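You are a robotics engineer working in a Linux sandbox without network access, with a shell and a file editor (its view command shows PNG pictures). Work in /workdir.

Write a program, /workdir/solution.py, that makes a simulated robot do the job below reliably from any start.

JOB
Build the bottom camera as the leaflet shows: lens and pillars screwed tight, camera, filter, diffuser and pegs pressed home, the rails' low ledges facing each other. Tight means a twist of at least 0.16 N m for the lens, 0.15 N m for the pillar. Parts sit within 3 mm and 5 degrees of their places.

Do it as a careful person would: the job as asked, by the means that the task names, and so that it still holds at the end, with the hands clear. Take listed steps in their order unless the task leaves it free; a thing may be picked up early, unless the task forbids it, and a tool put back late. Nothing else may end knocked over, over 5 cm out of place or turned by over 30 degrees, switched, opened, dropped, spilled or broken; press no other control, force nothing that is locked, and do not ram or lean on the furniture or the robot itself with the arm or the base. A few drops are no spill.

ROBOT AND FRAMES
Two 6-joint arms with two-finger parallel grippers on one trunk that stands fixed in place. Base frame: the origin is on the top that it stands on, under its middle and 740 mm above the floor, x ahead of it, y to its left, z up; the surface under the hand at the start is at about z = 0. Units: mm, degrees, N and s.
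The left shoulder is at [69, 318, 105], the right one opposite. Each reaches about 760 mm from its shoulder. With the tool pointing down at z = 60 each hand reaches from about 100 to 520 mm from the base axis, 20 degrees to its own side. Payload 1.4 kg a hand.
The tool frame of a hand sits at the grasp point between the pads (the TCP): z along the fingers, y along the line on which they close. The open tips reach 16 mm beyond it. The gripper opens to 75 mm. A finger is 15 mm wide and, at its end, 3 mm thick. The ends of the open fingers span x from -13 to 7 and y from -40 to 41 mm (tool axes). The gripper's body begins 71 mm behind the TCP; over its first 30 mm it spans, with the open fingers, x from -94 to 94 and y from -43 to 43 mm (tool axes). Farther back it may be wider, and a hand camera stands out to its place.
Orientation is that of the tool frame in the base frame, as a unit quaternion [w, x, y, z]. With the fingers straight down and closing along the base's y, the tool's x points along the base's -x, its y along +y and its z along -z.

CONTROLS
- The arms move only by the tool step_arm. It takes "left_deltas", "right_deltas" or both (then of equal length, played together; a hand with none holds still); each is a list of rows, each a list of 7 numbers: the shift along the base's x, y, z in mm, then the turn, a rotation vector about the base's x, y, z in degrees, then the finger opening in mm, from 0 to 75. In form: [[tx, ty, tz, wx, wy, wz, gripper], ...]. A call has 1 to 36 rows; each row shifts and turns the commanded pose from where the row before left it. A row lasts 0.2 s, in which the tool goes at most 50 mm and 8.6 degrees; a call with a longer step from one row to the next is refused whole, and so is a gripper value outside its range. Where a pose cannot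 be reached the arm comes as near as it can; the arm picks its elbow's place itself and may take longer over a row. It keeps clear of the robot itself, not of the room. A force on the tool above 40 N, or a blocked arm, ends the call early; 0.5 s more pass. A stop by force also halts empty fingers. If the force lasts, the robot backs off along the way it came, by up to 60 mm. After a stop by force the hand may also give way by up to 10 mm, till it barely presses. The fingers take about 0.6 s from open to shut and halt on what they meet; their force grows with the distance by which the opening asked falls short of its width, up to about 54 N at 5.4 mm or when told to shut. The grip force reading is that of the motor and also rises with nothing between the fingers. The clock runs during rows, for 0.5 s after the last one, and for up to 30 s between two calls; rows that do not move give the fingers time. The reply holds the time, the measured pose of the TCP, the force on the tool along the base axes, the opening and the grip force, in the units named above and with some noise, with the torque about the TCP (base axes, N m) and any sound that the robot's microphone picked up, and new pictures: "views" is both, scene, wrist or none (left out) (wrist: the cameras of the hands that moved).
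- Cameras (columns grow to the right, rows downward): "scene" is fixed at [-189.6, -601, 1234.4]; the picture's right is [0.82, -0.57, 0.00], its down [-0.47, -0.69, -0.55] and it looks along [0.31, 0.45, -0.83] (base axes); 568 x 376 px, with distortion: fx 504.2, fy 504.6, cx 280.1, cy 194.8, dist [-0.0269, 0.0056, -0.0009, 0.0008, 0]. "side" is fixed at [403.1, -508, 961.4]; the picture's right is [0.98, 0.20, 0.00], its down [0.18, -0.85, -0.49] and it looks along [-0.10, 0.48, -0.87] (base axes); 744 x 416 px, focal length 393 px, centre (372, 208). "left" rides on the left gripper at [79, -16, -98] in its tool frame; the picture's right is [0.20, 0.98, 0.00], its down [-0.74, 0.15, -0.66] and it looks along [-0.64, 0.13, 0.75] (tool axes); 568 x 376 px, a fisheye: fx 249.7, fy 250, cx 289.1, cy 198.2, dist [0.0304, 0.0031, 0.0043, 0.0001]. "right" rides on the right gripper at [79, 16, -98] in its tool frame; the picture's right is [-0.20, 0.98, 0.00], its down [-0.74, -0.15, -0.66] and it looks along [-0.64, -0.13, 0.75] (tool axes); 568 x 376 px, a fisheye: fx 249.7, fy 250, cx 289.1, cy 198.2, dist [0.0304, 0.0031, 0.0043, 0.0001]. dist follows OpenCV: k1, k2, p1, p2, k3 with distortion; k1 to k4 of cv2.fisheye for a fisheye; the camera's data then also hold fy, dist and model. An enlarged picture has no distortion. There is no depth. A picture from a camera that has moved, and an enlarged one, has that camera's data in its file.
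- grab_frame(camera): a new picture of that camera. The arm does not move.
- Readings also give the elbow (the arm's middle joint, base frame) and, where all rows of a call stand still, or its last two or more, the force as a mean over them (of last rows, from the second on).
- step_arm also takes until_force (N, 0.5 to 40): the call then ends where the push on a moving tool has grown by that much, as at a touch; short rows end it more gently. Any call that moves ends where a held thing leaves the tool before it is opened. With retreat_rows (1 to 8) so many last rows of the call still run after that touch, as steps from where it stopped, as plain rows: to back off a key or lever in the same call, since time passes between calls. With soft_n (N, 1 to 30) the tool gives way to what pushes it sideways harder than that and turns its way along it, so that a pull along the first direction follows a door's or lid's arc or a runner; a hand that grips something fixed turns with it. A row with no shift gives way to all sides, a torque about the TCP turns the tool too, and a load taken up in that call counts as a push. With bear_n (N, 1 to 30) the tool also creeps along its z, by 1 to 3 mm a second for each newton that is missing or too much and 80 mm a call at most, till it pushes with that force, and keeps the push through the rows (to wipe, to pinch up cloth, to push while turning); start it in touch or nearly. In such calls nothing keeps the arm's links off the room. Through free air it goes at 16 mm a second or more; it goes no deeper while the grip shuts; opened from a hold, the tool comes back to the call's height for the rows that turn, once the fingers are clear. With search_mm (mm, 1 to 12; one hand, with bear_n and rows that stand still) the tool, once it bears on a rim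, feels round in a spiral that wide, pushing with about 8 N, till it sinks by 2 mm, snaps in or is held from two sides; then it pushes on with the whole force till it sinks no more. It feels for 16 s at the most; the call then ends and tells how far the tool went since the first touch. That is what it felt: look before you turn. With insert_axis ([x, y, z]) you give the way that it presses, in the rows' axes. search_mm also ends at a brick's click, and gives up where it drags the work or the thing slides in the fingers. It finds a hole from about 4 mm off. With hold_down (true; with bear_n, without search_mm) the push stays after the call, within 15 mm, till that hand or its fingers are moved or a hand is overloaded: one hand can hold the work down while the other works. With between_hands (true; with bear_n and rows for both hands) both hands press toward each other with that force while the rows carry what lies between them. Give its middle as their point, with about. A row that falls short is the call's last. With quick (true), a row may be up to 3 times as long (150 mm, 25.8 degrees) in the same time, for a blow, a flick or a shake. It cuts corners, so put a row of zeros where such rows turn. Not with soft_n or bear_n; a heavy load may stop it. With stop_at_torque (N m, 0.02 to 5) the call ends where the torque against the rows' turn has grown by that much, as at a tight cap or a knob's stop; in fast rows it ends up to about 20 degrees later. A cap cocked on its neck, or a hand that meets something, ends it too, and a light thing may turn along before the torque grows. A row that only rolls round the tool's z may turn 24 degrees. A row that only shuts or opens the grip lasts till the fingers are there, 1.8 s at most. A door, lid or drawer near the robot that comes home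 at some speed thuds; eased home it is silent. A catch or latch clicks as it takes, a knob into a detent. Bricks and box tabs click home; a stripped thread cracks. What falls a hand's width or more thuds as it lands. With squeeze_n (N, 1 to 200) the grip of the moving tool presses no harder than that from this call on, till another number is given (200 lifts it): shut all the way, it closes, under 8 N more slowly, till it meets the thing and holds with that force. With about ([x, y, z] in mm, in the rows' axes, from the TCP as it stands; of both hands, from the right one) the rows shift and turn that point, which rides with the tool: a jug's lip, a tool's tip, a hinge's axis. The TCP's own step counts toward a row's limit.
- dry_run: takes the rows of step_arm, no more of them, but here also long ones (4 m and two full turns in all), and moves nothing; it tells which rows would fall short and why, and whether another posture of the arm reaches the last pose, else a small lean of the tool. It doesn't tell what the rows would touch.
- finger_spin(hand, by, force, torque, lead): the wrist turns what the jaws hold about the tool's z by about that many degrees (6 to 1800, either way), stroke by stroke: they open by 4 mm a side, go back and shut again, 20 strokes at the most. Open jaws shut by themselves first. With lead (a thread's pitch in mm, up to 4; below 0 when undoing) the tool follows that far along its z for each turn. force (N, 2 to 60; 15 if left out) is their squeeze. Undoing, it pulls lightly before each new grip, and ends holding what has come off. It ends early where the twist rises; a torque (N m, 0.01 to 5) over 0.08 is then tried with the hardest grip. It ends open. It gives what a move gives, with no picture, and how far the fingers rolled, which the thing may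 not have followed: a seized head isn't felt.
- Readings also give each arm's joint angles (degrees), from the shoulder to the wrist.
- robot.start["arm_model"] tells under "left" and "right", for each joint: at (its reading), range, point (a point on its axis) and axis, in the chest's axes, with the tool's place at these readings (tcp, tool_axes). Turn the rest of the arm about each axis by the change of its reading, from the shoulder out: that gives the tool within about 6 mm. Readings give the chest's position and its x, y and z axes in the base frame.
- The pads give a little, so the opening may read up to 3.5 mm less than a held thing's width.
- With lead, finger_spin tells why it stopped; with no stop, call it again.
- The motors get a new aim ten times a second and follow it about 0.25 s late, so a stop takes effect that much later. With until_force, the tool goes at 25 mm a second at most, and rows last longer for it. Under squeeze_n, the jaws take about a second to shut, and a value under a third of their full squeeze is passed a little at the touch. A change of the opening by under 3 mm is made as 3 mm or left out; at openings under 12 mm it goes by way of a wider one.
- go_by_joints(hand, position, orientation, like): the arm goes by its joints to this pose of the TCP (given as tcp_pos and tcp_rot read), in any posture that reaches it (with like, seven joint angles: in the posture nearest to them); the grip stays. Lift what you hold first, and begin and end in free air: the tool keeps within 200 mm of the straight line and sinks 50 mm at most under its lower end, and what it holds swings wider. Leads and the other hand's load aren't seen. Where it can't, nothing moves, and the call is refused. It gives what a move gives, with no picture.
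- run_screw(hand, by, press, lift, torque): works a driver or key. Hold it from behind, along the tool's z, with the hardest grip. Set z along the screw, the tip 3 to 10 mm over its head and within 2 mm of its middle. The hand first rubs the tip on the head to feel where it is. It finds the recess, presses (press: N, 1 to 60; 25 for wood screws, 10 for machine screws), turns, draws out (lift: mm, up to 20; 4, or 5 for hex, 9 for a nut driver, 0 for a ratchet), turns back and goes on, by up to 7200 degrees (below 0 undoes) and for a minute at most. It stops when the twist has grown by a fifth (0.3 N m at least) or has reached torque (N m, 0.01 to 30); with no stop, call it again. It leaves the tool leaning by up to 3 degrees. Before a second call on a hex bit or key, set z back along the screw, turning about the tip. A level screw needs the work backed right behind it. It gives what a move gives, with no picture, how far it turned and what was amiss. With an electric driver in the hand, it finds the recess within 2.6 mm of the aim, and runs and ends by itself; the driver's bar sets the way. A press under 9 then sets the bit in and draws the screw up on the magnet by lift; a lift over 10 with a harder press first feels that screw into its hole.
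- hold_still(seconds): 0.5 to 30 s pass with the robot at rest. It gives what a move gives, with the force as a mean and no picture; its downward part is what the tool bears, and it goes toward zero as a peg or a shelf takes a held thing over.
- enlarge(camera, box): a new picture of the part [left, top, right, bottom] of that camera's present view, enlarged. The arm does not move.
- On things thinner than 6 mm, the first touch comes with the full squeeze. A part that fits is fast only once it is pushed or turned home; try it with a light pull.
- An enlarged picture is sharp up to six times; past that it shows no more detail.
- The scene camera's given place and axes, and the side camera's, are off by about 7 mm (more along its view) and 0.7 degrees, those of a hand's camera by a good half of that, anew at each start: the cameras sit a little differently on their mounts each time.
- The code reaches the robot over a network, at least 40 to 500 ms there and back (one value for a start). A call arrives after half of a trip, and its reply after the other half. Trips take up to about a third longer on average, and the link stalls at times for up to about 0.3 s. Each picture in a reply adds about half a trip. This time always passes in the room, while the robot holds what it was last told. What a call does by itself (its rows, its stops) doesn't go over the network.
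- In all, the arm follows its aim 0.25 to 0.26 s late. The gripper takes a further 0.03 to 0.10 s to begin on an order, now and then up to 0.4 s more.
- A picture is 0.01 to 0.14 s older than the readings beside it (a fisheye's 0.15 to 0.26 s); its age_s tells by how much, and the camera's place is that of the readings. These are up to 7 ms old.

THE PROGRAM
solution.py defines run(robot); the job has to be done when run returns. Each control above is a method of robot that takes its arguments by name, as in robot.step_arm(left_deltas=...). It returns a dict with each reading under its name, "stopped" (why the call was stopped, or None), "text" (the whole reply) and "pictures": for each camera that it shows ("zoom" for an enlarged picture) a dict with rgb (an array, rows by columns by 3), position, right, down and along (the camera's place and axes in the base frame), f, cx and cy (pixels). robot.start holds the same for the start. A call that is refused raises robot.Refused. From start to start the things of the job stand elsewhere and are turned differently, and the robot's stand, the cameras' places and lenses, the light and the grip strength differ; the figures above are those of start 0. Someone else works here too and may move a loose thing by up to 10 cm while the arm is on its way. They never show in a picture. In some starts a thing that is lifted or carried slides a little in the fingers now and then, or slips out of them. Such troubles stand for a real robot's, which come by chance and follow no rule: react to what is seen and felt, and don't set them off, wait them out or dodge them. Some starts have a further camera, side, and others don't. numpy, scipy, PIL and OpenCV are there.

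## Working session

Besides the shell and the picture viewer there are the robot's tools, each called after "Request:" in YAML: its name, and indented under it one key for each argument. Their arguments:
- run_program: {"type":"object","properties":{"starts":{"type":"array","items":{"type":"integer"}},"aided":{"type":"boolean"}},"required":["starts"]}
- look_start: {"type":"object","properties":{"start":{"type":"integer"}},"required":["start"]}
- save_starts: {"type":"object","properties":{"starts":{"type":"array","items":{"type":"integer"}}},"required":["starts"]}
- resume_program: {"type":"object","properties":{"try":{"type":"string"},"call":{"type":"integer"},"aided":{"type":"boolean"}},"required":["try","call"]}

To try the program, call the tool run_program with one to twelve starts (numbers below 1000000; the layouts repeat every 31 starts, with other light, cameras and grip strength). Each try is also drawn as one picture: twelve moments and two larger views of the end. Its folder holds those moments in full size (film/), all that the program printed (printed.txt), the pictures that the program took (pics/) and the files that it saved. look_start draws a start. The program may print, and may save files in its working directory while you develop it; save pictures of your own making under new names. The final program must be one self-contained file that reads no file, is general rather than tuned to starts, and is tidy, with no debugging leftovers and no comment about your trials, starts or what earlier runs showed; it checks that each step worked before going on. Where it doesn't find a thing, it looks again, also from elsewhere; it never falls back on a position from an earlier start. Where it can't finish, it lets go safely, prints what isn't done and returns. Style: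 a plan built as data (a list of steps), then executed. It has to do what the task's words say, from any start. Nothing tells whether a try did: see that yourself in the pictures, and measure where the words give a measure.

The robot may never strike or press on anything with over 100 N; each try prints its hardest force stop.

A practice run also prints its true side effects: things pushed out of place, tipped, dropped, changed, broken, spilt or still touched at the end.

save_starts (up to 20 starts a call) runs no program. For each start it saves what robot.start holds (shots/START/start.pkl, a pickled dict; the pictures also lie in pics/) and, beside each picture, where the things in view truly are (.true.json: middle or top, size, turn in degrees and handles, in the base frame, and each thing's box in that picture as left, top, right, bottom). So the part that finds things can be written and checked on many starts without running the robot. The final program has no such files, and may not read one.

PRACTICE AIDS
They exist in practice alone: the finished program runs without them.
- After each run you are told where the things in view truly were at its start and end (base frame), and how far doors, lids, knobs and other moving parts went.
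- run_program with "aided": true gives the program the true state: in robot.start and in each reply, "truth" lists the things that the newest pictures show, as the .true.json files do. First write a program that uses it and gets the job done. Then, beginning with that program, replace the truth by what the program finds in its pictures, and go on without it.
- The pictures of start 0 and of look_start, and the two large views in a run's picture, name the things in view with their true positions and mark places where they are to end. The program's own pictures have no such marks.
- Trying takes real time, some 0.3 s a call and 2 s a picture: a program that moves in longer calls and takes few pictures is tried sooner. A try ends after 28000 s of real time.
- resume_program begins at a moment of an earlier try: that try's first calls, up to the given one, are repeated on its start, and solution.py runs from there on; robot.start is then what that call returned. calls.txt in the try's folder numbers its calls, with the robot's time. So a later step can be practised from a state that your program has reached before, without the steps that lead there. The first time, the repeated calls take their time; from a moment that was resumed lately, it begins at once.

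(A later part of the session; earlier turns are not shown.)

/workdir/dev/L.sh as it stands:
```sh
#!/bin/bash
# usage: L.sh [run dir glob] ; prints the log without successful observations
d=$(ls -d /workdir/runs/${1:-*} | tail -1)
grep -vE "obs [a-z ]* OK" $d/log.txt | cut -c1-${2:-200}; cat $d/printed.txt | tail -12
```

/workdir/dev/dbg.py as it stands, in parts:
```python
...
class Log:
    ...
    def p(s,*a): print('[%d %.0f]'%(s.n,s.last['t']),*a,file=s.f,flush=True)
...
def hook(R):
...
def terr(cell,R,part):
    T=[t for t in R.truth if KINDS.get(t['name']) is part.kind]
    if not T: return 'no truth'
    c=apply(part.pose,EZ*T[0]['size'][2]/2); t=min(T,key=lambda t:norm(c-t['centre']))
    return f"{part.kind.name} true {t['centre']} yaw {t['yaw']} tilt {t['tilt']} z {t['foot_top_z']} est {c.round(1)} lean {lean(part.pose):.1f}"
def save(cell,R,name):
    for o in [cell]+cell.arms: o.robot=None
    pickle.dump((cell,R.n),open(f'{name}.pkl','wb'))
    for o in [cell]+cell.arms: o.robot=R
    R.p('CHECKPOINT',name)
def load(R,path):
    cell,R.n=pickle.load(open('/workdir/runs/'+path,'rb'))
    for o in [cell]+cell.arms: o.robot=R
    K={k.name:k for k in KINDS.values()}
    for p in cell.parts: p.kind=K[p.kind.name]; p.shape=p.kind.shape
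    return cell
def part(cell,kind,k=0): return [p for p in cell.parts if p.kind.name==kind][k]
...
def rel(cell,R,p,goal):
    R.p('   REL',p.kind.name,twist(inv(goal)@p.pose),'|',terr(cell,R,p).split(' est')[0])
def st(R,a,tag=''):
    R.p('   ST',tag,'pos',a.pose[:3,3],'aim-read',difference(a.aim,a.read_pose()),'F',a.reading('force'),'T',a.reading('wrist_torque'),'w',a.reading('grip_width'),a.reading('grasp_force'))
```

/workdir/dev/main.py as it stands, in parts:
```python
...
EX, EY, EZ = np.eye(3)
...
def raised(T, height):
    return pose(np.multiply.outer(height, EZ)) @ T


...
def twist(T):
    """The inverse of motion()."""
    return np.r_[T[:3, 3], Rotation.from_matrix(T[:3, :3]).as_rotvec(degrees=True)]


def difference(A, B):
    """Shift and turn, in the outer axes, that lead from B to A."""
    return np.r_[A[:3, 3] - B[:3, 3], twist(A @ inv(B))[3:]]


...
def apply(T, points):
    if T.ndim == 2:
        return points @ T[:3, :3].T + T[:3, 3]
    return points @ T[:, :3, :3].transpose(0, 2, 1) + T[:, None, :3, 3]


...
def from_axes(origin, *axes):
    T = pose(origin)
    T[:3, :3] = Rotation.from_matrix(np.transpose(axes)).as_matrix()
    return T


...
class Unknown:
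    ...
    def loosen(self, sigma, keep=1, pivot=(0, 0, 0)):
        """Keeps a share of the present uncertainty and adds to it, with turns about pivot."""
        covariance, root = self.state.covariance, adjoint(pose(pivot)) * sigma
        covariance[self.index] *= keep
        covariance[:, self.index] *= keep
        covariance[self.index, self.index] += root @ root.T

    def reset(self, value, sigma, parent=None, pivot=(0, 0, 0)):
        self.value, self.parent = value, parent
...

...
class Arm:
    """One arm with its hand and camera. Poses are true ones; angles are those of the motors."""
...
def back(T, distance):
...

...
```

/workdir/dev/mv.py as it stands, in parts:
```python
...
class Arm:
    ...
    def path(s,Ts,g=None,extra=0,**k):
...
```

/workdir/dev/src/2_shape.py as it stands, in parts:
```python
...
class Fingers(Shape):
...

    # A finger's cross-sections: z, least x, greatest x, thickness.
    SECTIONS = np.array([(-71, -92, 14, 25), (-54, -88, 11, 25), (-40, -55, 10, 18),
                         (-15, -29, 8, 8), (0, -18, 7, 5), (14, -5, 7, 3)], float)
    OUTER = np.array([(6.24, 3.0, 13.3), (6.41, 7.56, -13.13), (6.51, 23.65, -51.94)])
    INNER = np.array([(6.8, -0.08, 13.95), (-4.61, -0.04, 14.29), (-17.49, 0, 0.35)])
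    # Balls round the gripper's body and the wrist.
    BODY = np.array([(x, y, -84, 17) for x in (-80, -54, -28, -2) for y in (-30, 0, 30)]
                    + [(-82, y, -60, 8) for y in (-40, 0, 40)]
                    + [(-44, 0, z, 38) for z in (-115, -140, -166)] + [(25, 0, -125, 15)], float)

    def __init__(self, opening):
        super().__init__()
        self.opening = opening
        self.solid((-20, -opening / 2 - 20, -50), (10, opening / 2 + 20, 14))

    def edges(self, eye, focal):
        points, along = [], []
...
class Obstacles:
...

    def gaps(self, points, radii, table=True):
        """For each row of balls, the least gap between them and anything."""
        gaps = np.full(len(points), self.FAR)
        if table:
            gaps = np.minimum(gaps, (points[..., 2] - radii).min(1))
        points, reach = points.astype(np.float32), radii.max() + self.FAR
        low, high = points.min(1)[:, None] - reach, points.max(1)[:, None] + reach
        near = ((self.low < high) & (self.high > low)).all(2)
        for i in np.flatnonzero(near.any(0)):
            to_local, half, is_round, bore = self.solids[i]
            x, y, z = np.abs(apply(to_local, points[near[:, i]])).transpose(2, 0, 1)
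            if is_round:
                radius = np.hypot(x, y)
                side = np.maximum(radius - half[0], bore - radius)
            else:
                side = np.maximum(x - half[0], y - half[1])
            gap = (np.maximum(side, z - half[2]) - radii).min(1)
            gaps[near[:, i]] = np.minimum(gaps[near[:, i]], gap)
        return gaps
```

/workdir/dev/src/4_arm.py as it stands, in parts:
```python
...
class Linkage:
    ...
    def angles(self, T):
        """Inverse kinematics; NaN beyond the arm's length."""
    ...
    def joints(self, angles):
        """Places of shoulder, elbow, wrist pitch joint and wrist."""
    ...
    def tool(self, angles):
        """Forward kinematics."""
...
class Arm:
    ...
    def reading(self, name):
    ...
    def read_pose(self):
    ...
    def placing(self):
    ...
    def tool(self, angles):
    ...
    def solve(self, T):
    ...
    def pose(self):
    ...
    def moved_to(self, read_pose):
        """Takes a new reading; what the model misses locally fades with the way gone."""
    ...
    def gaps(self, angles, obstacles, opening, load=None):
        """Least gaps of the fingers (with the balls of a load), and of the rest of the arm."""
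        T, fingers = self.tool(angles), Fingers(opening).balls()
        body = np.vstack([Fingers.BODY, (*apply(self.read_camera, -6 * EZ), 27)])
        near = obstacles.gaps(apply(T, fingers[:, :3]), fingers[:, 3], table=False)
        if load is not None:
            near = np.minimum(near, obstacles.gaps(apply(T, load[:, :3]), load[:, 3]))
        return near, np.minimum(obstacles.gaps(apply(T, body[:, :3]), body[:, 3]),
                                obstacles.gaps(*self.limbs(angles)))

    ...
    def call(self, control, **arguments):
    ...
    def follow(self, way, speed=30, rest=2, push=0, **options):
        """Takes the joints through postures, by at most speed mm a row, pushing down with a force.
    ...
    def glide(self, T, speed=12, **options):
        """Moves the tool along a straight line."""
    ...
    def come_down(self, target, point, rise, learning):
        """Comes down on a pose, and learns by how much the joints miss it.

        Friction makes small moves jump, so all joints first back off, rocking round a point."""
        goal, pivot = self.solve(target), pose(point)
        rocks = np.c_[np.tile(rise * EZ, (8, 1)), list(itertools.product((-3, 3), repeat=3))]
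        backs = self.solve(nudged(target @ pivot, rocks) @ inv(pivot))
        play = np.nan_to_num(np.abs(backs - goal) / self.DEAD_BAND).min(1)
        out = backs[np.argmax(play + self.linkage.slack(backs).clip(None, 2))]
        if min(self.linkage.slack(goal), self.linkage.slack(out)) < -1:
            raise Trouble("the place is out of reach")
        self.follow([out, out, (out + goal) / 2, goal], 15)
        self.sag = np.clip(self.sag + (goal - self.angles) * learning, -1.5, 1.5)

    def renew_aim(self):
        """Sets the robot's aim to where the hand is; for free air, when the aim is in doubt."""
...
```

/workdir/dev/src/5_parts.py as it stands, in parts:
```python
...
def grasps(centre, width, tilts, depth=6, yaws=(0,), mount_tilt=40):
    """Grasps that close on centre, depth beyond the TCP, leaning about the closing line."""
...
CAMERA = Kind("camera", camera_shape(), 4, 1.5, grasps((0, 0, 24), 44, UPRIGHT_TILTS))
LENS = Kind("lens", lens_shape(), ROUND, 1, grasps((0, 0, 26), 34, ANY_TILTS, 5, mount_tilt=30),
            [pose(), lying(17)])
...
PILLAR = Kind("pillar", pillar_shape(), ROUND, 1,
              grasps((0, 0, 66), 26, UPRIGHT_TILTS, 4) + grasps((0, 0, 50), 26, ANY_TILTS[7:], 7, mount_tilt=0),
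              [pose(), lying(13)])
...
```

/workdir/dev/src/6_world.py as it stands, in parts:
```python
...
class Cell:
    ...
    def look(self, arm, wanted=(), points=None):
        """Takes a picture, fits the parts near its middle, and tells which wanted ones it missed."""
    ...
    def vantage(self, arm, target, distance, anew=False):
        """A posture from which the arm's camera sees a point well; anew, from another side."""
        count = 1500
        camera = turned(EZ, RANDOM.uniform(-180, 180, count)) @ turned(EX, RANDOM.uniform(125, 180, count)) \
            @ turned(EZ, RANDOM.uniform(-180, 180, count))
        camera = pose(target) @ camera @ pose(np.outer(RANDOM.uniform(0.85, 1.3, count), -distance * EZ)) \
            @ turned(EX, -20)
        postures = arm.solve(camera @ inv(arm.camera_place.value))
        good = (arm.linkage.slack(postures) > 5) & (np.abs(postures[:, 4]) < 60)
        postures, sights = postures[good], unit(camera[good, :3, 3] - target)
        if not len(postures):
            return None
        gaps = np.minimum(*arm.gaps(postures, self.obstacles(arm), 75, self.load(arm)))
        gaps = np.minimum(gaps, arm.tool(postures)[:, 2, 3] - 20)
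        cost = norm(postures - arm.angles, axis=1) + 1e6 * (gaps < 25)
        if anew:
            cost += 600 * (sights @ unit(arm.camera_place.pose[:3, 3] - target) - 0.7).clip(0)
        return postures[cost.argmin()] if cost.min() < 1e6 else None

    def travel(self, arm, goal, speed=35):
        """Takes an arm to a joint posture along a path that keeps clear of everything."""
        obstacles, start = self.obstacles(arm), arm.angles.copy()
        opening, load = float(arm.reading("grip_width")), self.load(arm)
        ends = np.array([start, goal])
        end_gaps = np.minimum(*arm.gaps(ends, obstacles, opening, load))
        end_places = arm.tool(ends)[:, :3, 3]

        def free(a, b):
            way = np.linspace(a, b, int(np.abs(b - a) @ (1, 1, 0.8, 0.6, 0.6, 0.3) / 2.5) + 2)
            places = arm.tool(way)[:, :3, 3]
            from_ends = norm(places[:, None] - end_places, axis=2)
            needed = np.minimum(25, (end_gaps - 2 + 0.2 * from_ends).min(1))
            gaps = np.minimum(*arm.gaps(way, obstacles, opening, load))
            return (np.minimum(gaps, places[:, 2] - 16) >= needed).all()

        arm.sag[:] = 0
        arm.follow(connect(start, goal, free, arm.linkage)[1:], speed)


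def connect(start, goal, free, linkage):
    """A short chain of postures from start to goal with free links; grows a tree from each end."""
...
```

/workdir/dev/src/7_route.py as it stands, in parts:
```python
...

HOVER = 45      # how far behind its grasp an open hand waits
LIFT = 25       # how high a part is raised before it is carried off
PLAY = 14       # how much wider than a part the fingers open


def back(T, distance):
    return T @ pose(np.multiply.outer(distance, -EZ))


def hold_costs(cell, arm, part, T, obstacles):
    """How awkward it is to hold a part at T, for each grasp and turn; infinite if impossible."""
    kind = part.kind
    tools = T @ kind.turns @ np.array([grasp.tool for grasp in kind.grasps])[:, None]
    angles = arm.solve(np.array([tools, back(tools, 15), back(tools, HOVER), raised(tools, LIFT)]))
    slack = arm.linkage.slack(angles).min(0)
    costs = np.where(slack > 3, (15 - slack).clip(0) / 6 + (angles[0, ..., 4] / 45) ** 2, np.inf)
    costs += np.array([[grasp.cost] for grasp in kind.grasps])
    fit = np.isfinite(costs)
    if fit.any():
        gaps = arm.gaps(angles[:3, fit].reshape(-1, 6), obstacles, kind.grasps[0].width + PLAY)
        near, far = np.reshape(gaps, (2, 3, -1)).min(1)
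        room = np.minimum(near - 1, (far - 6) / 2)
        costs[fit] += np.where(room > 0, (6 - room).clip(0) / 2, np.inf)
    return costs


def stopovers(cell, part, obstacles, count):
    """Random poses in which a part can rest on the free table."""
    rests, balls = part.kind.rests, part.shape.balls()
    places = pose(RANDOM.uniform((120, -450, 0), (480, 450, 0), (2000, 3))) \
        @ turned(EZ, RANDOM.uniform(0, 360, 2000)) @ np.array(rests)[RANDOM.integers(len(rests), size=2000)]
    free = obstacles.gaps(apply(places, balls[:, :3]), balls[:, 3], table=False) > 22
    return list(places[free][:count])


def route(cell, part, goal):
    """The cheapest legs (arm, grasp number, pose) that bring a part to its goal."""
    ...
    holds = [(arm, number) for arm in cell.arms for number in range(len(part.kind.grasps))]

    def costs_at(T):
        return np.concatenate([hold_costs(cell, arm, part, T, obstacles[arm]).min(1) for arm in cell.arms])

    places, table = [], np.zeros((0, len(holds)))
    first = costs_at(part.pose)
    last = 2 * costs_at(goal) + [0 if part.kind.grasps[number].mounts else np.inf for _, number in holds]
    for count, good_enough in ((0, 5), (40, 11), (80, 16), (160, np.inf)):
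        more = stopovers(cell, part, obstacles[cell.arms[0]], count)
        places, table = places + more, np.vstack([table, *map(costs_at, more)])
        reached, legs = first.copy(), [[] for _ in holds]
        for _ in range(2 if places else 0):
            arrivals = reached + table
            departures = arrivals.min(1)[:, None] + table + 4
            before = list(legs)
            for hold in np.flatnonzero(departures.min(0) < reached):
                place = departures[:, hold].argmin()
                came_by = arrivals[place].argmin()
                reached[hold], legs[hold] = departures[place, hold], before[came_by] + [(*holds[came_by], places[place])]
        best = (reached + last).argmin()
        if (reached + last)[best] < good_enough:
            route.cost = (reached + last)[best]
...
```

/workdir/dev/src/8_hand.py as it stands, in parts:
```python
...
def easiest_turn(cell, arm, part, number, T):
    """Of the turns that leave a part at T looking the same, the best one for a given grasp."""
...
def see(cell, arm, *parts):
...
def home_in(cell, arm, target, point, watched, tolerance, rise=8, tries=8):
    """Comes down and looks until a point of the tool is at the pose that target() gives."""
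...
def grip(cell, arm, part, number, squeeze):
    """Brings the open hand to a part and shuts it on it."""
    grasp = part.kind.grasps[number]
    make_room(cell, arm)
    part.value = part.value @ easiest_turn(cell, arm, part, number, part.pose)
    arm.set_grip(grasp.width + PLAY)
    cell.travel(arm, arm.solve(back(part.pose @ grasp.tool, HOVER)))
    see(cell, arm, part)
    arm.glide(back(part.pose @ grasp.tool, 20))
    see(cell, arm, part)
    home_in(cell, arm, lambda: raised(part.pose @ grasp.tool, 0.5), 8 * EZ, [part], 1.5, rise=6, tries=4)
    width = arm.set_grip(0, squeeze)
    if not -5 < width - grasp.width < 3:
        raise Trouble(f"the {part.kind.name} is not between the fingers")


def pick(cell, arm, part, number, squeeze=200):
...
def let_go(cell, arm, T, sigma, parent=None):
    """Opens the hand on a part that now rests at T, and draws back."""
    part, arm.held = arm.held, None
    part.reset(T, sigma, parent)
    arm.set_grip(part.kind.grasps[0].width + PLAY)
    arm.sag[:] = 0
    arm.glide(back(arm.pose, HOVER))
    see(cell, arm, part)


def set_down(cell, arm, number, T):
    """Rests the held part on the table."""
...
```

```bash
cd /workdir; dev/L.sh; python dev/t2.py
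```

```text
[118 191] (np.float64(0.09099367694921431), array([  73.87,  131.41, -125.2 ,   75.69,    4.79,    1.79]))
[132 227] (np.float64(0.06287171162813245), array([ -69.15,  129.8 , -127.3 ,   70.73,   -2.09,    0.32]))
```

View /workdir/pics/m.png

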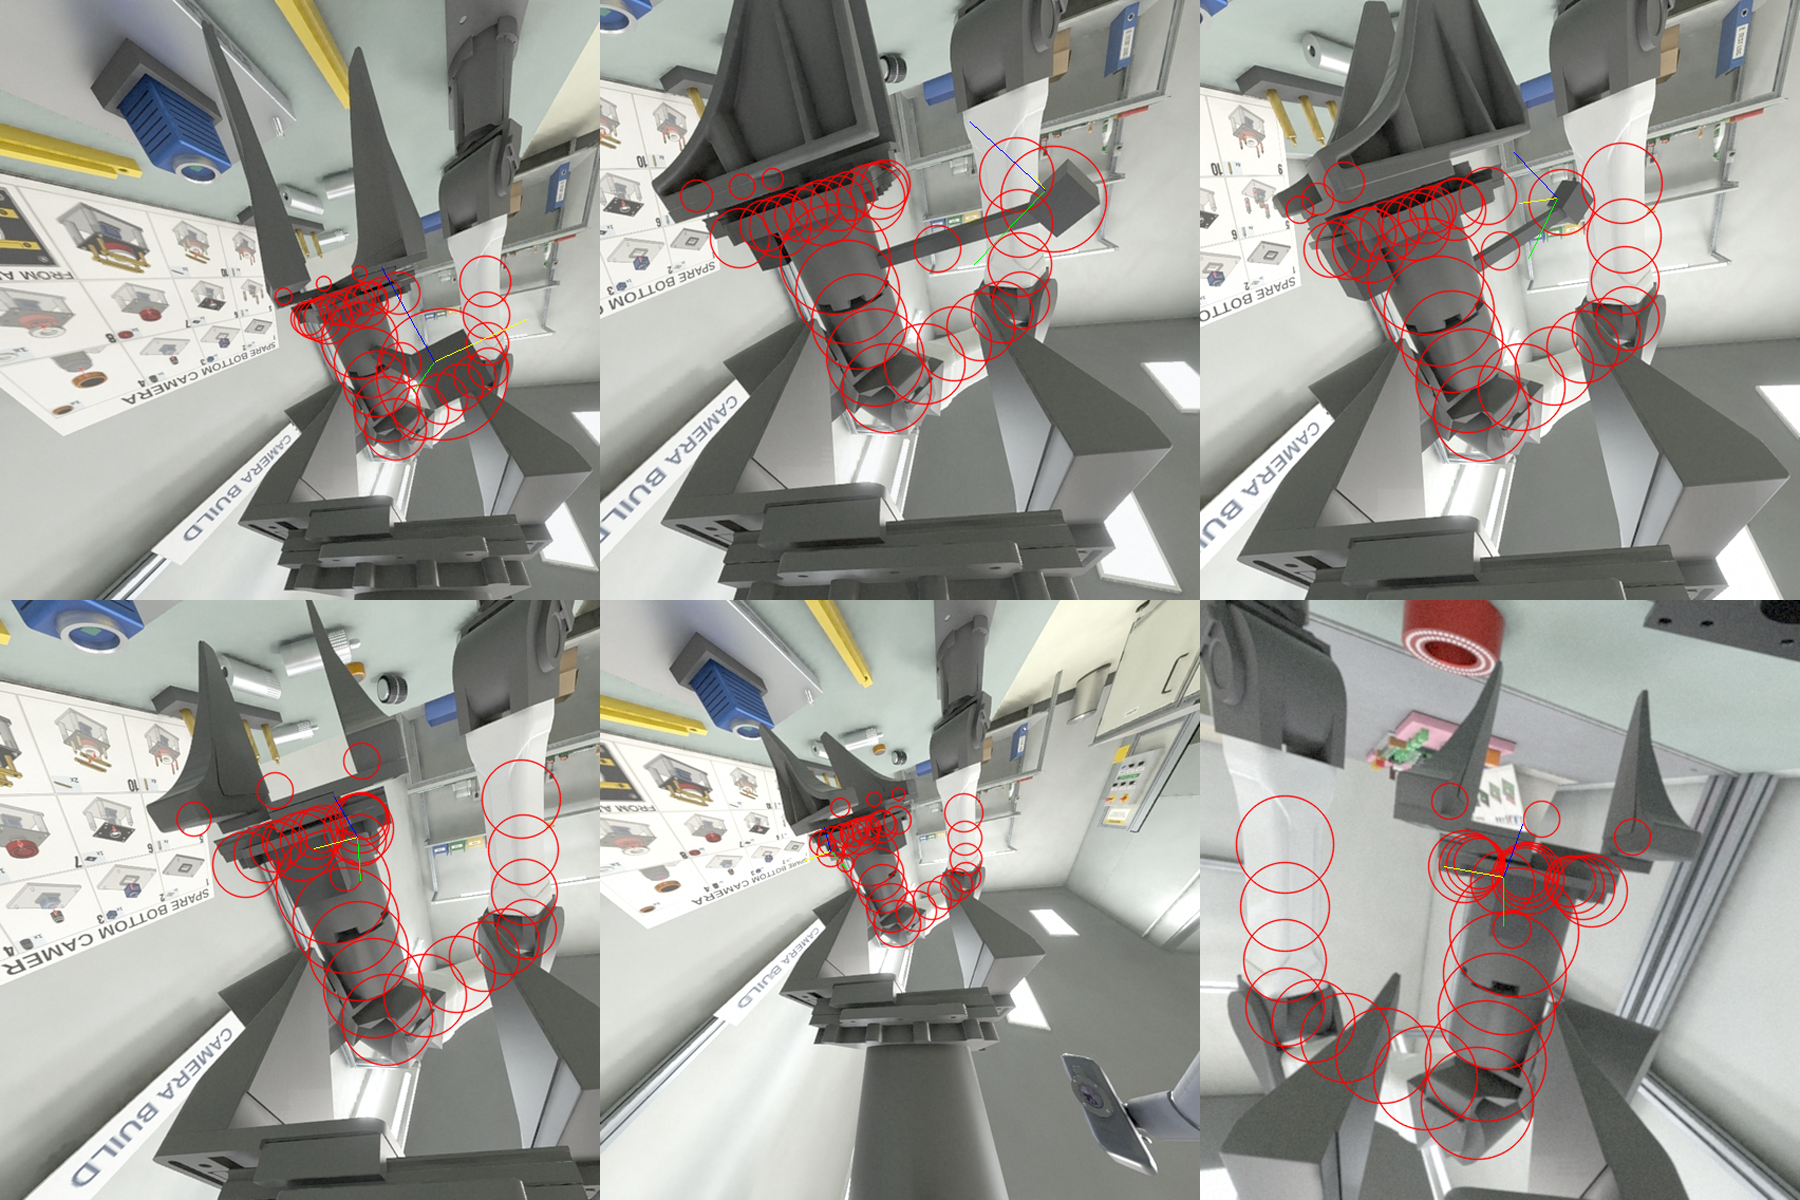

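```bash
cd /workdir; cat > dev/t3.py <<'E'
import sys; sys.path.insert(0,'/workdir/dev')
from dbg import *
cell,_=pickle.load(open('runs/014_start0/c3.pkl','rb')); a=cell.arms[0]
m=pickle.load(open('shots/0/start.pkl','rb'))
q0=a.linkage.angles(Arm.read_pose(type('x',(),{'reading':lambda s,n:np.array(m['left_'+n])})())); r0=np.delete(m['left_joint angles'],2); print(q0,r0)
sg=np.array([-1,-1,-1,-1,1,-1]); 
for r in ([62.2,28.2,84.5,72.8,90.9,7.1],[34.8,-6.1,156.2,-12.0,47.8,23.3]):
    q=q0+sg*(np.array(r)-r0); T=a.tool(q); print(q,'\n',T[:3].round(2),'cam',(T@a.camera_place.value)[:3,3],'readcam',(a.linkage.tool(q)@a.read_camera)[:3,3]); print(apply(a.placing(),a.linkage.joints(q)))
    J=np.array([difference(a.linkage.tool(q+.01*e),a.linkage.tool(q)) for e in np.eye(6)]).T/.01*np.array([[180/np.pi/1000]]*3+[[1]]*3); print(np.linalg.svd(J)[1])
C=from_axes([130.7, 139.3, 52.1],[0.3287, 0.4823, -0.8121],[0.7016, 0.451, 0.5518],[0.6323, -0.751, -0.1901]); q=a.linkage.angles(C@inv(a.read_camera)); T=a.tool(q); print(q,'\n',T[:3].round(2),'cam',(T@a.camera_place.value)[:3,3])
print(m['arm_model']['left']['range'])
E
python dev/t3.py
```

```text
[ 62.58  67.59 -66.94  -1.17   0.5   61.43] [-62.5  22.3  80.9  77.3  90.5 -61.4]
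[-62.12  61.69 -70.54   3.33   0.9   -7.07] 
 [[ -0.55   0.84  -0.01 201.2 ]
 [  0.83   0.55   0.02  -7.09]
 [  0.02   0.    -1.    61.73]] cam [143.62  51.16 168.45] readcam [155.95  53.92 167.98]
[[ 51.7  282.75 105.36]
 [110.25 171.82 337.77]
 [227.62 -48.   298.77]
 [224.39 -41.57 225.05]]
[1.78 1.43 1.01 0.3  0.27 0.12]
[ -34.72   95.99 -142.24   88.13  -42.2   -23.27] 
 [[ -0.83   0.56   0.05 195.9 ]
 [  0.25   0.44  -0.86  42.39]
 [ -0.5   -0.7   -0.5   30.52]] cam [113.81 146.48  53.44] readcam [124.89 142.36  53.91]
[[ 58.75 289.04 105.38]
 [ 35.59 304.19 368.02]
 [179.61 205.67 185.89]
 [220.44 177.75 130.76]]
[1.93 1.36 0.85 0.21 0.14 0.1 ]
[ -34.35   94.47 -142.15   92.37  -44.78  -23.19] 
 [[ -0.81   0.59   0.03 199.5 ]
 [  0.24   0.39  -0.89  36.25]
 [ -0.53  -0.71  -0.46  35.95]] cam [119.88 143.59  51.31]
[[-148.0, 173.0], [-88.0, 118.0], [0.0, 0.0], [2.0, 175.0], [-88.0, 88.0], [2.0, 178.0], [-118.0, 118.0]]
```

```bash
cd /workdir; cat > solution.py <<'E'
import sys; sys.path.insert(0,'/workdir/dev')
from dbg import *
def run(robot):
    R=Log(robot); cell=load(R,'014_start0/c3.pkl')
    for a in cell.arms: a.lead=np.zeros(6); a.heard=[]
    a=cell.arms[0]; a.reply=robot.start; a.moved_to(a.read_pose()); a.grip=48; a.renew_aim()
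    T=a.tool(np.array([-34.35,94.47,-142.15,92.37,-44.78,-23.19]))
    a.follow([a.solve(raised(a.pose,50)),a.solve(raised(back(T,20),50)),a.solve(back(T,20))],15)
    for d in range(15,-36,-5):
        try: a.glide(back(T,d),3,rest=3)
        except Trouble as e: R.p(e); break
        R.p(d,a.angles,a.linkage.angles(a.aim)-a.angles,a.reading('force'),a.reading('wrist_torque'),a.pose[:3,3],a.camera_place.pose[:3,3])
    R.enlarge(camera='scene',box=[200,130,330,250]); R.enlarge(camera='side',box=[200,80,420,260])
E
```

```text
(no output)
```

Request:
resume_program:
  try: "016_start0"
  call: 139
  aided: true

```text
start 0: the program ran to its end; ended at 258 s after 15 calls; force stops 0; side effects: none; picture: runs/018_start0/film.png
truly, at the start (base frame, mm): camera base middle [321.0, 129.0, 13.0], turned -90.0 degrees; carrier plate middle [341.0, -121.0, 22.0], turned -67.0 degrees; ring light middle [210.0, -368.0, 14.0], turned 118.0 degrees; board rail middle [193.0, 178.0, 8.0], turned -90.0 degrees; board rail middle [459.0, 91.0, 8.0], turned -78.0 degrees; camera middle [274.0, 295.0, 23.0], turned 29.0 degrees; lens middle [226.0, 567.0, 17.0], turned 123.0 degrees; lens filter middle [264.0, 483.0, 6.0], turned 12.0 degrees; pillar middle [265.0, 375.0, 13.0], turned 160.0 degrees; pillar middle [360.0, 367.0, 13.0], turned 99.0 degrees; pillar middle [73.0, 484.0, 13.0], turned -133.0 degrees; pillar middle [442.0, 599.0, 13.0], turned 156.0 degrees; diffuser ring middle [559.0, -111.0, 8.0], turned -87.0 degrees; brass peg middle [447.0, 499.0, 40.0], turned -82.0 degrees; brass peg middle [454.0, 450.0, 40.0], turned -82.0 degrees; brass peg middle [461.0, 400.0, 40.0], turned -82.0 degrees
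truly, at the end (base frame, mm): camera base middle [321.0, 129.0, 13.0], turned -90.0 degrees; carrier plate middle [341.0, -121.0, 22.0], turned -67.0 degrees; ring light middle [210.0, -368.0, 14.0], turned 118.0 degrees; board rail middle [193.0, 178.0, 8.0], turned -90.0 degrees; board rail middle [459.0, 91.0, 8.0], turned -78.0 degrees; camera middle [321.0, 129.0, 37.0], turned 1.0 degrees; lens middle [202.0, -10.0, 17.0], turned -146.0 degrees; lens filter middle [264.0, 483.0, 6.0], turned 12.0 degrees; pillar middle [265.0, 375.0, 13.0], turned 160.0 degrees; pillar middle [360.0, 367.0, 13.0], turned 99.0 degrees; pillar middle [73.0, 484.0, 13.0], turned -133.0 degrees; pillar middle [442.0, 599.0, 13.0], turned 156.0 degrees; diffuser ring middle [559.0, -111.0, 8.0], turned -87.0 degrees; brass peg middle [447.0, 499.0, 40.0], turned -82.0 degrees; brass peg middle [454.0, 450.0, 40.0], turned -82.0 degrees; brass peg middle [461.0, 400.0, 40.0], turned -82.0 degrees
```

```bash
cd /workdir; dev/L.sh '' 260; python mont.py 2,800,650 $(ls runs/018_start0/pics/*zoom.png | tail -2)
```

```text
[119 241] 15 [ -31.49   98.84 -142.53   86.28  -46.99  -20.63] [-0.49 -0.62  1.11  0.76  0.47 -0.53] [-1.7  2.   0.6] [ 0.    0.03 -0.06] [197.28  50.76  43.5 ] [117.59 158.    59.22]
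[120 242] 10 [ -32.48   97.64 -142.53   88.13  -46.37  -21.65] [-0.47 -0.63  1.14  0.8   0.57 -0.47] [-2.8  2.3 -0.5] [ 0.    0.01 -0.05] [196.93  46.32  41.25] [117.41 153.66  57.12]
[121 244] 5 [ -33.47   96.25 -142.39   89.98  -45.57  -22.6 ] [-0.42 -0.46  1.07  0.77  0.47 -0.44] [-2.1  2.3  1.5] [ 0.03  0.06 -0.06] [197.42  41.66  38.52] [117.83 148.92  54.62]
[122 246] 0 [ -34.47   95.36 -142.25   91.46  -44.87  -23.62] [-0.33 -0.81  1.04  1.05  0.45 -0.29] [-2.1  2.3 -0.1] [ 0.05  0.05 -0.07] [197.05  37.03  37.5 ] [117.49 144.32  53.57]
[123 247] -5 [ -35.16   93.99 -142.16   93.38  -44.36  -24.34] [-0.54 -0.69  1.1   0.82  0.63 -0.41] [-2.2  3.   0. ] [-0.01  0.02 -0.07] [197.93  33.06  35.04] [118.32 140.35  50.79]
[124 249] -10 [ -36.14   92.6  -142.09   95.3   -43.62  -25.27] [-0.44 -0.57  1.22  0.53  0.57 -0.26] [-1.9  2.7  1. ] [ 0.03  0.04 -0.07] [197.69  28.42  32.2 ] [118.06 135.69  48.04]
[125 251] -15 [ -36.94   91.24 -141.78   96.93  -43.09  -26.05] [-0.49 -0.47  1.13  0.47  0.69 -0.24] [-2.3  3.9  0.2] [ 0.    0.   -0.04] [198.26  23.73  30.24] [118.71 131.07  45.94]
[126 252] -20 [ -37.93   90.42 -141.18   97.72  -42.28  -26.52] [-0.34 -0.93  0.8   1.19  0.53 -0.49] [-2.6  3.5  2.7] [0.07 0.03 0.  ] [198.83  18.58  29.92] [119.45 126.11  45.25]
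[127 254] -25 [ -38.43   89.44 -140.71   99.17  -41.77  -27.  ] [-0.66 -1.22  0.63  1.18  0.66 -0.71] [-1.7  4.4  2.5] [ 0.09 -0.01 -0.01] [201.48  14.08  30.04] [121.77 121.55  44.  ]
[128 256] -30 [ -38.97   88.12 -140.42  101.44  -41.29  -27.9 ] [-0.92 -1.17  0.67  0.29  0.81 -0.47] [-1.7  6.3  3.6] [ 0.07 -0.05  0.05] [203.98   9.02  29.59] [123.73 116.28  41.99]
[129 257] -35 [ -39.81   86.91 -139.92  103.27  -40.62  -28.56] [-0.85 -1.23  0.54 -0.22  0.76 -0.44] [-1.3  7.3  5.9] [ 0.17 -0.11  0.02] [205.67   2.99  29.44] [125.33 110.35  40.29]
```

View /workdir/pics/m.png

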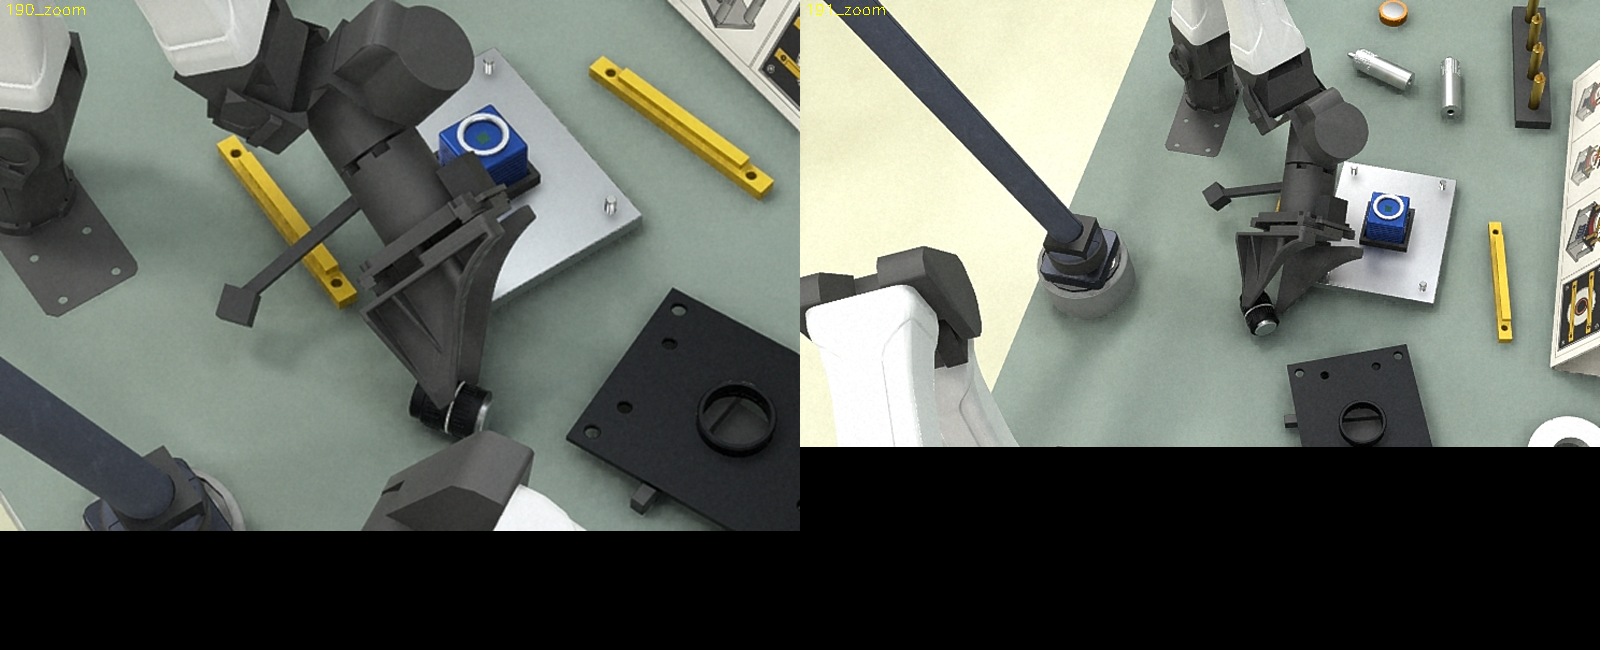

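```bash
cd /workdir; python - <<'E'
def sub(p,*pairs):
    s=open(p).read()
    for a,b in pairs:
        assert a in s,(p,a)
        s=s.replace(a,b)
    open(p,'w').write(s)
open('dev/sub.py','w').write('''def sub(p,*pairs):
    p='/workdir/dev/src/'+p if '/' not in p else p
    s=open(p).read()
    for a,b in pairs:
        assert a in s,(p,a)
        s=s.replace(a,b)
    open(p,'w').write(s)
''')
sub('dev/src/2_shape.py',('''    def gaps(self, points, radii, table=True):
        """For each row of balls, the least gap between them and anything."""
        gaps = np.full(len(points), self.FAR)
        if table:
            gaps = np.minimum(gaps, (points[..., 2] - radii).min(1))
''','''    def gaps(self, points, radii, floor=0):
        """For each row of balls, the least gap between them and anything."""
        gaps = np.minimum(self.FAR, (points[..., 2] - radii).min(1) - floor)
'''),("                    + [(-82, y, -60, 8) for y in (-40, 0, 40)]\n",""))
sub('dev/src/4_arm.py',("fingers[:, 3], table=False)","fingers[:, 3], floor=-1)"),
("        self.follow([out, out, (out + goal) / 2, goal], 15)\n","        self.follow([out, out, (out + goal) / 2, goal], 6)\n"))
sub('dev/src/6_world.py',("return (np.minimum(gaps, places[:, 2] - 16) >= needed).all()","return (gaps >= needed).all()"),
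("arm.follow(connect(start, goal, free, arm.linkage)[1:], speed)","arm.follow(np.repeat(connect(start, goal, free, arm.linkage)[1:], 2, axis=0), speed, rest=1)"),
("        gaps = np.minimum(gaps, arm.tool(postures)[:, 2, 3] - 20)\n",""))
sub('dev/src/7_route.py',('''HOVER = 45      # how far behind its grasp an open hand waits
''',''),("PLAY = 14 ","PLAY = 13 "),('''def back(T, distance):
    return T @ pose(np.multiply.outer(distance, -EZ))
''','''def clear_of(T, share=1):
    """Where an open hand waits before it takes a grasp T, or a share of the way there."""
    return raised(T @ pose(-28 * share * EZ), 17 * share)
'''),("back(tools, 15), back(tools, HOVER)","clear_of(tools, 0.35), clear_of(tools)"),
("    costs += np.array([[grasp.cost] for grasp in kind.grasps])\n","    costs += np.array([[grasp.cost] for grasp in kind.grasps]) + 8 * np.abs(tools[..., 2, 1])\n"),
("table=False) > 22","floor=-99) > 22"),("+ table + 4","+ table + 5"),("((0, 5), (40, 11), (80, 16), (160, np.inf))","((0, 7), (40, 14), (80, 20), (160, np.inf))"),
("np.where(room > 0, (6 - room).clip(0) / 2, np.inf)","np.where(room > 0, (5 - room).clip(0) / 3, np.inf)"))
sub('dev/src/8_hand.py',("back(part.pose @ grasp.tool, HOVER)","clear_of(part.pose @ grasp.tool)"),("arm.glide(back(part.pose @ grasp.tool, 20))","arm.glide(clear_of(part.pose @ grasp.tool, 0.5), 8)"),("back(arm.pose, HOVER)","clear_of(arm.pose)"))
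sub('dev/src/5_parts.py',("ANY_TILTS, 5, mount_tilt=30","ANY_TILTS, 7, mount_tilt=30"),("ANY_TILTS[7:], 7, mount_tilt=0","ANY_TILTS[7:], 9, mount_tilt=0"))
E
python dev/build.py
cat > solution.py <<'E'
import sys; sys.path.insert(0,'/workdir/dev')
from dbg import *
def run(robot):
    R=Log(robot); hook(R); cell=load(R,'014_start0/c3.pkl')
    for a in cell.arms: a.lead=np.zeros(6); a.heard=[]
    base,cam,lens=part(cell,'base'),part(cell,'camera'),part(cell,'lens')
    cam.reset(pose((0,0,14)),[.3]*6,base)
    goal=lambda: cam.pose@pose((0,0,41))
    t=time.process_time(); legs=route(cell,lens,goal()); R.p([(a.side,n,twist(T)) for a,n,T in legs],route.cost,time.process_time()-t)
    for a,n,T in legs[:-1]:
        pick(cell,a,lens,n); st(R,a,'picked'); R.p(terr(cell,R,lens), twist(lens.value@lens.kind.grasps[n].tool))
        set_down(cell,a,n,T); R.p(terr(cell,R,lens))
    a,n,_=legs[-1]
    pick(cell,a,lens,n); R.p(terr(cell,R,lens), twist(lens.value@lens.kind.grasps[n].tool))
    turn=easiest_turn(cell,a,lens,n,goal()); G=lambda h: raised(goal()@turn,h)@inv(lens.value)
    cell.travel(a,a.solve(G(25))); see(cell,a,lens,cam); rel(cell,R,lens,goal()@turn)
    home_in(cell,a,lambda:G(8),lens.value[:3,3],[lens,cam],.7); rel(cell,R,lens,goal()@turn)
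    save(cell,R,'c4')
    a.glide(G(2),3,push=2); cell.look(a,[lens,cam]); rel(cell,R,lens,goal()@turn)
    a.glide(G(2),3,push=5); cell.look(a,[lens,cam]); rel(cell,R,lens,goal()@turn)
    save(cell,R,'c5')
E
```

```text
(no output)
```

Request:
resume_program:
  try: "014_start0"
  call: 116
  aided: true

```text
start 0: the program ran to its end; ended at 336 s after 78 calls; force stops 0; side effects: bc lens is still touched; picture: runs/019_start0/film.png
truly, at the start (base frame, mm): camera base middle [321.0, 129.0, 13.0], turned -90.0 degrees; carrier plate middle [341.0, -121.0, 22.0], turned -67.0 degrees; ring light middle [210.0, -368.0, 14.0], turned 118.0 degrees; board rail middle [193.0, 178.0, 8.0], turned -90.0 degrees; board rail middle [459.0, 91.0, 8.0], turned -78.0 degrees; camera middle [274.0, 295.0, 23.0], turned 29.0 degrees; lens middle [226.0, 567.0, 17.0], turned 123.0 degrees; lens filter middle [264.0, 483.0, 6.0], turned 12.0 degrees; pillar middle [265.0, 375.0, 13.0], turned 160.0 degrees; pillar middle [360.0, 367.0, 13.0], turned 99.0 degrees; pillar middle [73.0, 484.0, 13.0], turned -133.0 degrees; pillar middle [442.0, 599.0, 13.0], turned 156.0 degrees; diffuser ring middle [559.0, -111.0, 8.0], turned -87.0 degrees; brass peg middle [447.0, 499.0, 40.0], turned -82.0 degrees; brass peg middle [454.0, 450.0, 40.0], turned -82.0 degrees; brass peg middle [461.0, 400.0, 40.0], turned -82.0 degrees
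truly, at the end (base frame, mm): camera base middle [321.0, 129.0, 13.0], turned -90.0 degrees; carrier plate middle [341.0, -121.0, 22.0], turned -67.0 degrees; ring light middle [210.0, -368.0, 14.0], turned 118.0 degrees; board rail middle [193.0, 178.0, 8.0], turned -90.0 degrees; board rail middle [459.0, 91.0, 8.0], turned -78.0 degrees; camera middle [321.0, 129.0, 37.0], turned 1.0 degrees; lens middle [321.0, 129.0, 82.0], turned -72.0 degrees; lens filter middle [264.0, 483.0, 6.0], turned 12.0 degrees; pillar middle [265.0, 375.0, 13.0], turned 160.0 degrees; pillar middle [360.0, 367.0, 13.0], turned 99.0 degrees; pillar middle [73.0, 484.0, 13.0], turned -133.0 degrees; pillar middle [442.0, 599.0, 13.0], turned 156.0 degrees; diffuser ring middle [559.0, -111.0, 8.0], turned -87.0 degrees; brass peg middle [447.0, 499.0, 40.0], turned -82.0 degrees; brass peg middle [454.0, 450.0, 40.0], turned -82.0 degrees; brass peg middle [461.0, 400.0, 40.0], turned -82.0 degrees
```

```bash
cd /workdir; dev/L.sh '' 260
```

```text
[116 183] [('left', 19, array([ 179.92, -148.16,   17.  ,   40.67,   83.18,  -40.67])), ('right', 9, array([137.91,  -3.79,   0.  ,   0.  ,   0.  ,  29.71])), ('left', 1, array([320.45, 128.74,  55.07,   0.01,  -0.07, -90.27]))] 19.67203157434601 5.92271526799
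[123 202]       miss [ 0.31 -1.34 -2.35  0.01 -0.17 -0.04] sag [ 0.04  0.1   0.25 -0.27 -0.09  0.15]
[125 204]       miss [ 1.74 -0.3  -0.95 -0.04  0.01 -0.24] sag [ 0.08  0.28  0.12 -0.25 -0.13  0.08]
[127 207]       miss [ 1.4  -1.21 -1.1  -0.13 -0.06 -0.1 ] sag [ 0.12  0.42  0.01 -0.13 -0.14  0.17]
[129 210]       miss [ 0.99 -0.15 -0.84  0.09 -0.25 -0.22] sag [ 0.06  0.43  0.08 -0.32 -0.11  0.02]
[132 214]    ST picked pos [225.32 565.38  48.33] aim-read [ 2.67  3.61 10.66  1.02 -1.49 -0.23] F [ 0.6 -1.  -3.8] T [ 0.07 -0.03  0.05] w 32.9 53.4
[132 214] lens true [224.0, 566.0, 42.0] yaw 136.0 tilt 90 z [25.0, 59.0] est [224.3 566.6  43. ] lean 90.7 [-0.55  0.14 -0.56 -0.05  0.49 -0.12]
[137 228]       miss [ 1.15 -0.45  2.27 -0.68 -0.31 -0.34] sag [ 0.02 -0.49  0.39 -0.49 -0.   -0.24]
[141 235] lens true [196.0, -164.0, 17.0] yaw 38.0 tilt 90 z [-2.0, 36.0] est [ 195.7 -165.6   17. ] lean 90.0
[150 257]       miss [-0.38 -1.98  2.9  -0.27  0.52 -0.58] sag [ 0.25  0.   -0.44  0.85  0.22 -0.2 ]
[152 260]       miss [-0.37  0.16  3.88  0.48  0.18 -0.44] sag [ 0.36 -0.26 -0.49  1.25 -0.03 -0.15]
[154 262]       miss [-1.47 -0.34  4.49  0.36  0.6  -0.38] sag [ 0.47 -0.47 -0.58  1.5  -0.26 -0.09]
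[156 265]       miss [-1.1  -0.84  4.13 -0.24  0.79 -0.36] sag [ 0.58 -0.68 -0.76  1.5  -0.21 -0.18]
[159 269]    ST picked pos [ 200.49 -170.55   45.19] aim-read [ 1.63  2.26  7.81  1.04 -0.53  0.08] F [ 0.8 -0.5 -3. ] T [-0.02 -0.05  0.  ] w 32.7 54.4
[159 269] lens true [197.0, -163.0, 36.0] yaw 38.0 tilt 90 z [16.0, 56.0] est [ 196.  -164.8   36.4] lean 90.4 [-1.7  -0.01  3.08  0.28 -0.07 -0.32]
[163 278]       miss [-0.01  0.32  0.15  0.08  0.18 -0.17] sag [ 0.25  0.18 -0.13  0.05 -0.28 -0.06]
[167 286]      obs pillar BAD q0.40 n74 s0 [-0.37 -0.15  0.14 -0.02 -0.03 -0.02] 0.02s
[167 286]      obs pillar BAD q0.55 n44 s3 [ 1.2  -0.53  0.84  0.02 -0.08 -0.09] 0.02s
[167 286] lens true [138.0, -3.0, 24.0] yaw -117.0 tilt 0 z [0.0, 48.0] est [137.   -5.5  24. ] lean 0.1
[175 306]       miss [ 1.34  2.28 -2.65  0.6   0.2  -0.26] sag [ 0.07  0.33 -0.12  0.11 -0.03 -0.1 ]
[177 309]       miss [ 2.7   0.83 -1.51  0.04  0.12  0.31] sag [-0.14  0.45 -0.08 -0.03  0.06 -0.12]
[179 312]       miss [0.37 0.85 0.41 0.25 0.   0.13] sag [-0.05  0.4  -0.1   0.07 -0.04  0.01]
[182 316] lens true [139.0, -1.0, 48.0] yaw -117.0 tilt 0 z [24.0, 72.0] est [138.3  -1.9  48.3] lean 0.5 [-0.98  0.06  0.43 -0.08 -0.66  0.01]
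[184 323]    REL lens [-0.12  4.25 22.65  0.83 -0.23 -0.03] | lens true [322.0, 133.0, 102.0] yaw -72.0 tilt 1 z [77.0, 126.0]
[186 326]      obs base BAD q0.58 n91 s1 [ 0.17 -0.08 -0.2   0.03 -0.07 -0.21] 0.04s
[186 326]       miss [ 1.78  1.25 -1.41  0.16  0.25  0.06] sag [-0.06  0.47 -0.32  0.07 -0.04 -0.14]
[188 329]      obs base BAD q0.58 n87 s1 [ 0.07  0.05 -0.28  0.06 -0.18 -0.03] 0.02s
[188 329]       miss [ 0.82 -0.16 -1.1  -0.19  0.13 -0.07] sag [-0.06  0.53 -0.27 -0.05  0.02 -0.2 ]
[190 331]      obs base BAD q0.56 n88 s0 [ 0.12 -0.08 -0.24  0.01 -0.1  -0.08] 0.02s
[190 331]       miss [ 0.49  0.43 -0.21 -0.17  0.03 -0.06] sag [-0.1   0.48 -0.19 -0.18  0.11 -0.27]
[190 331]    REL lens [ 0.19  0.64  7.79 -0.16 -0.06 -0.06] | lens true [321.0, 130.0, 87.0] yaw -72.0 tilt 1 z [63.0, 112.0]
[190 331] CHECKPOINT c4
[191 334]    TEXT step_arm heard: pop
[192 334]    REL lens [ 0.24 -0.13  3.24 -0.06 -0.22  0.16] | lens true [321.0, 129.0, 82.0] yaw -72.0 tilt 0 z [58.0, 107.0]
[194 336]      obs base BAD q0.58 n82 s1 [ 0.28  0.04 -0.39  0.08 -0.1  -0.09] 0.02s
[194 336]    REL lens [ 0.36 -0.03  3.09 -0.01 -0.29  0.05] | lens true [321.0, 129.0, 82.0] yaw -72.0 tilt 0 z [58.0, 106.0]
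[194 336] CHECKPOINT c5
```

```bash
cd /workdir; cat > solution.py <<'E'
import sys; sys.path.insert(0,'/workdir/dev')
from dbg import *
def run(robot):
    R=Log(robot); hook(R); cell=load(R,'019_start0/c5.pkl')
    base,cam,lens=part(cell,'base'),part(cell,'camera'),part(cell,'lens'); a=cell.arms[0]
    goal=cam.pose@pose((0,0,41))
    a.glide(a.pose,3,push=2); lens.reset(inv(cam.pose)@lens.pose,[.3,.3,2,.5,.5,.5],cam); a.held=None
    for k in range(8):
        a.call('finger_spin',hand='left',by=180,force=15,torque=0.25,lead=1.5); st(R,a); R.p(a.angles)
        lens.loosen([.3,.3,1,.3,.3,.3]); cell.look(a,[lens,cam]); rel(cell,R,lens,goal); R.p(terr(cell,R,cam),terr(cell,R,base))
        if 'twist' in a.reply['text'] and k>3: break
E
```

```text
(no output)
```

Request:
resume_program:
  try: "019_start0"
  call: 194
  aided: true

```text
start 0: the program ran to its end; ended at 361 s after 17 calls; force stops 0; side effects: none; picture: runs/020_start0/film.png
truly, at the start (base frame, mm): camera base middle [321.0, 129.0, 13.0], turned -90.0 degrees; carrier plate middle [341.0, -121.0, 22.0], turned -67.0 degrees; ring light middle [210.0, -368.0, 14.0], turned 118.0 degrees; board rail middle [193.0, 178.0, 8.0], turned -90.0 degrees; board rail middle [459.0, 91.0, 8.0], turned -78.0 degrees; camera middle [274.0, 295.0, 23.0], turned 29.0 degrees; lens middle [226.0, 567.0, 17.0], turned 123.0 degrees; lens filter middle [264.0, 483.0, 6.0], turned 12.0 degrees; pillar middle [265.0, 375.0, 13.0], turned 160.0 degrees; pillar middle [360.0, 367.0, 13.0], turned 99.0 degrees; pillar middle [73.0, 484.0, 13.0], turned -133.0 degrees; pillar middle [442.0, 599.0, 13.0], turned 156.0 degrees; diffuser ring middle [559.0, -111.0, 8.0], turned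 -87.0 degrees; brass peg middle [447.0, 499.0, 40.0], turned -82.0 degrees; brass peg middle [454.0, 450.0, 40.0], turned -82.0 degrees; brass peg middle [461.0, 400.0, 40.0], turned -82.0 degrees
truly, at the end (base frame, mm): camera base middle [321.0, 129.0, 13.0], turned -90.0 degrees; carrier plate middle [341.0, -121.0, 22.0], turned -67.0 degrees; ring light middle [210.0, -368.0, 14.0], turned 118.0 degrees; board rail middle [193.0, 178.0, 8.0], turned -90.0 degrees; board rail middle [459.0, 91.0, 8.0], turned -78.0 degrees; camera middle [321.0, 129.0, 37.0], turned 1.0 degrees; lens middle [223.0, 572.0, 17.0], turned 33.0 degrees; lens filter middle [264.0, 483.0, 6.0], turned 12.0 degrees; pillar middle [265.0, 375.0, 13.0], turned 160.0 degrees; pillar middle [360.0, 367.0, 13.0], turned 99.0 degrees; pillar middle [73.0, 484.0, 13.0], turned -133.0 degrees; pillar middle [442.0, 599.0, 13.0], turned 156.0 degrees; diffuser ring middle [559.0, -111.0, 8.0], turned -87.0 degrees; brass peg middle [447.0, 499.0, 40.0], turned -82.0 degrees; brass peg middle [454.0, 450.0, 40.0], turned -82.0 degrees; brass peg middle [461.0, 400.0, 40.0], turned -82.0 degrees
```

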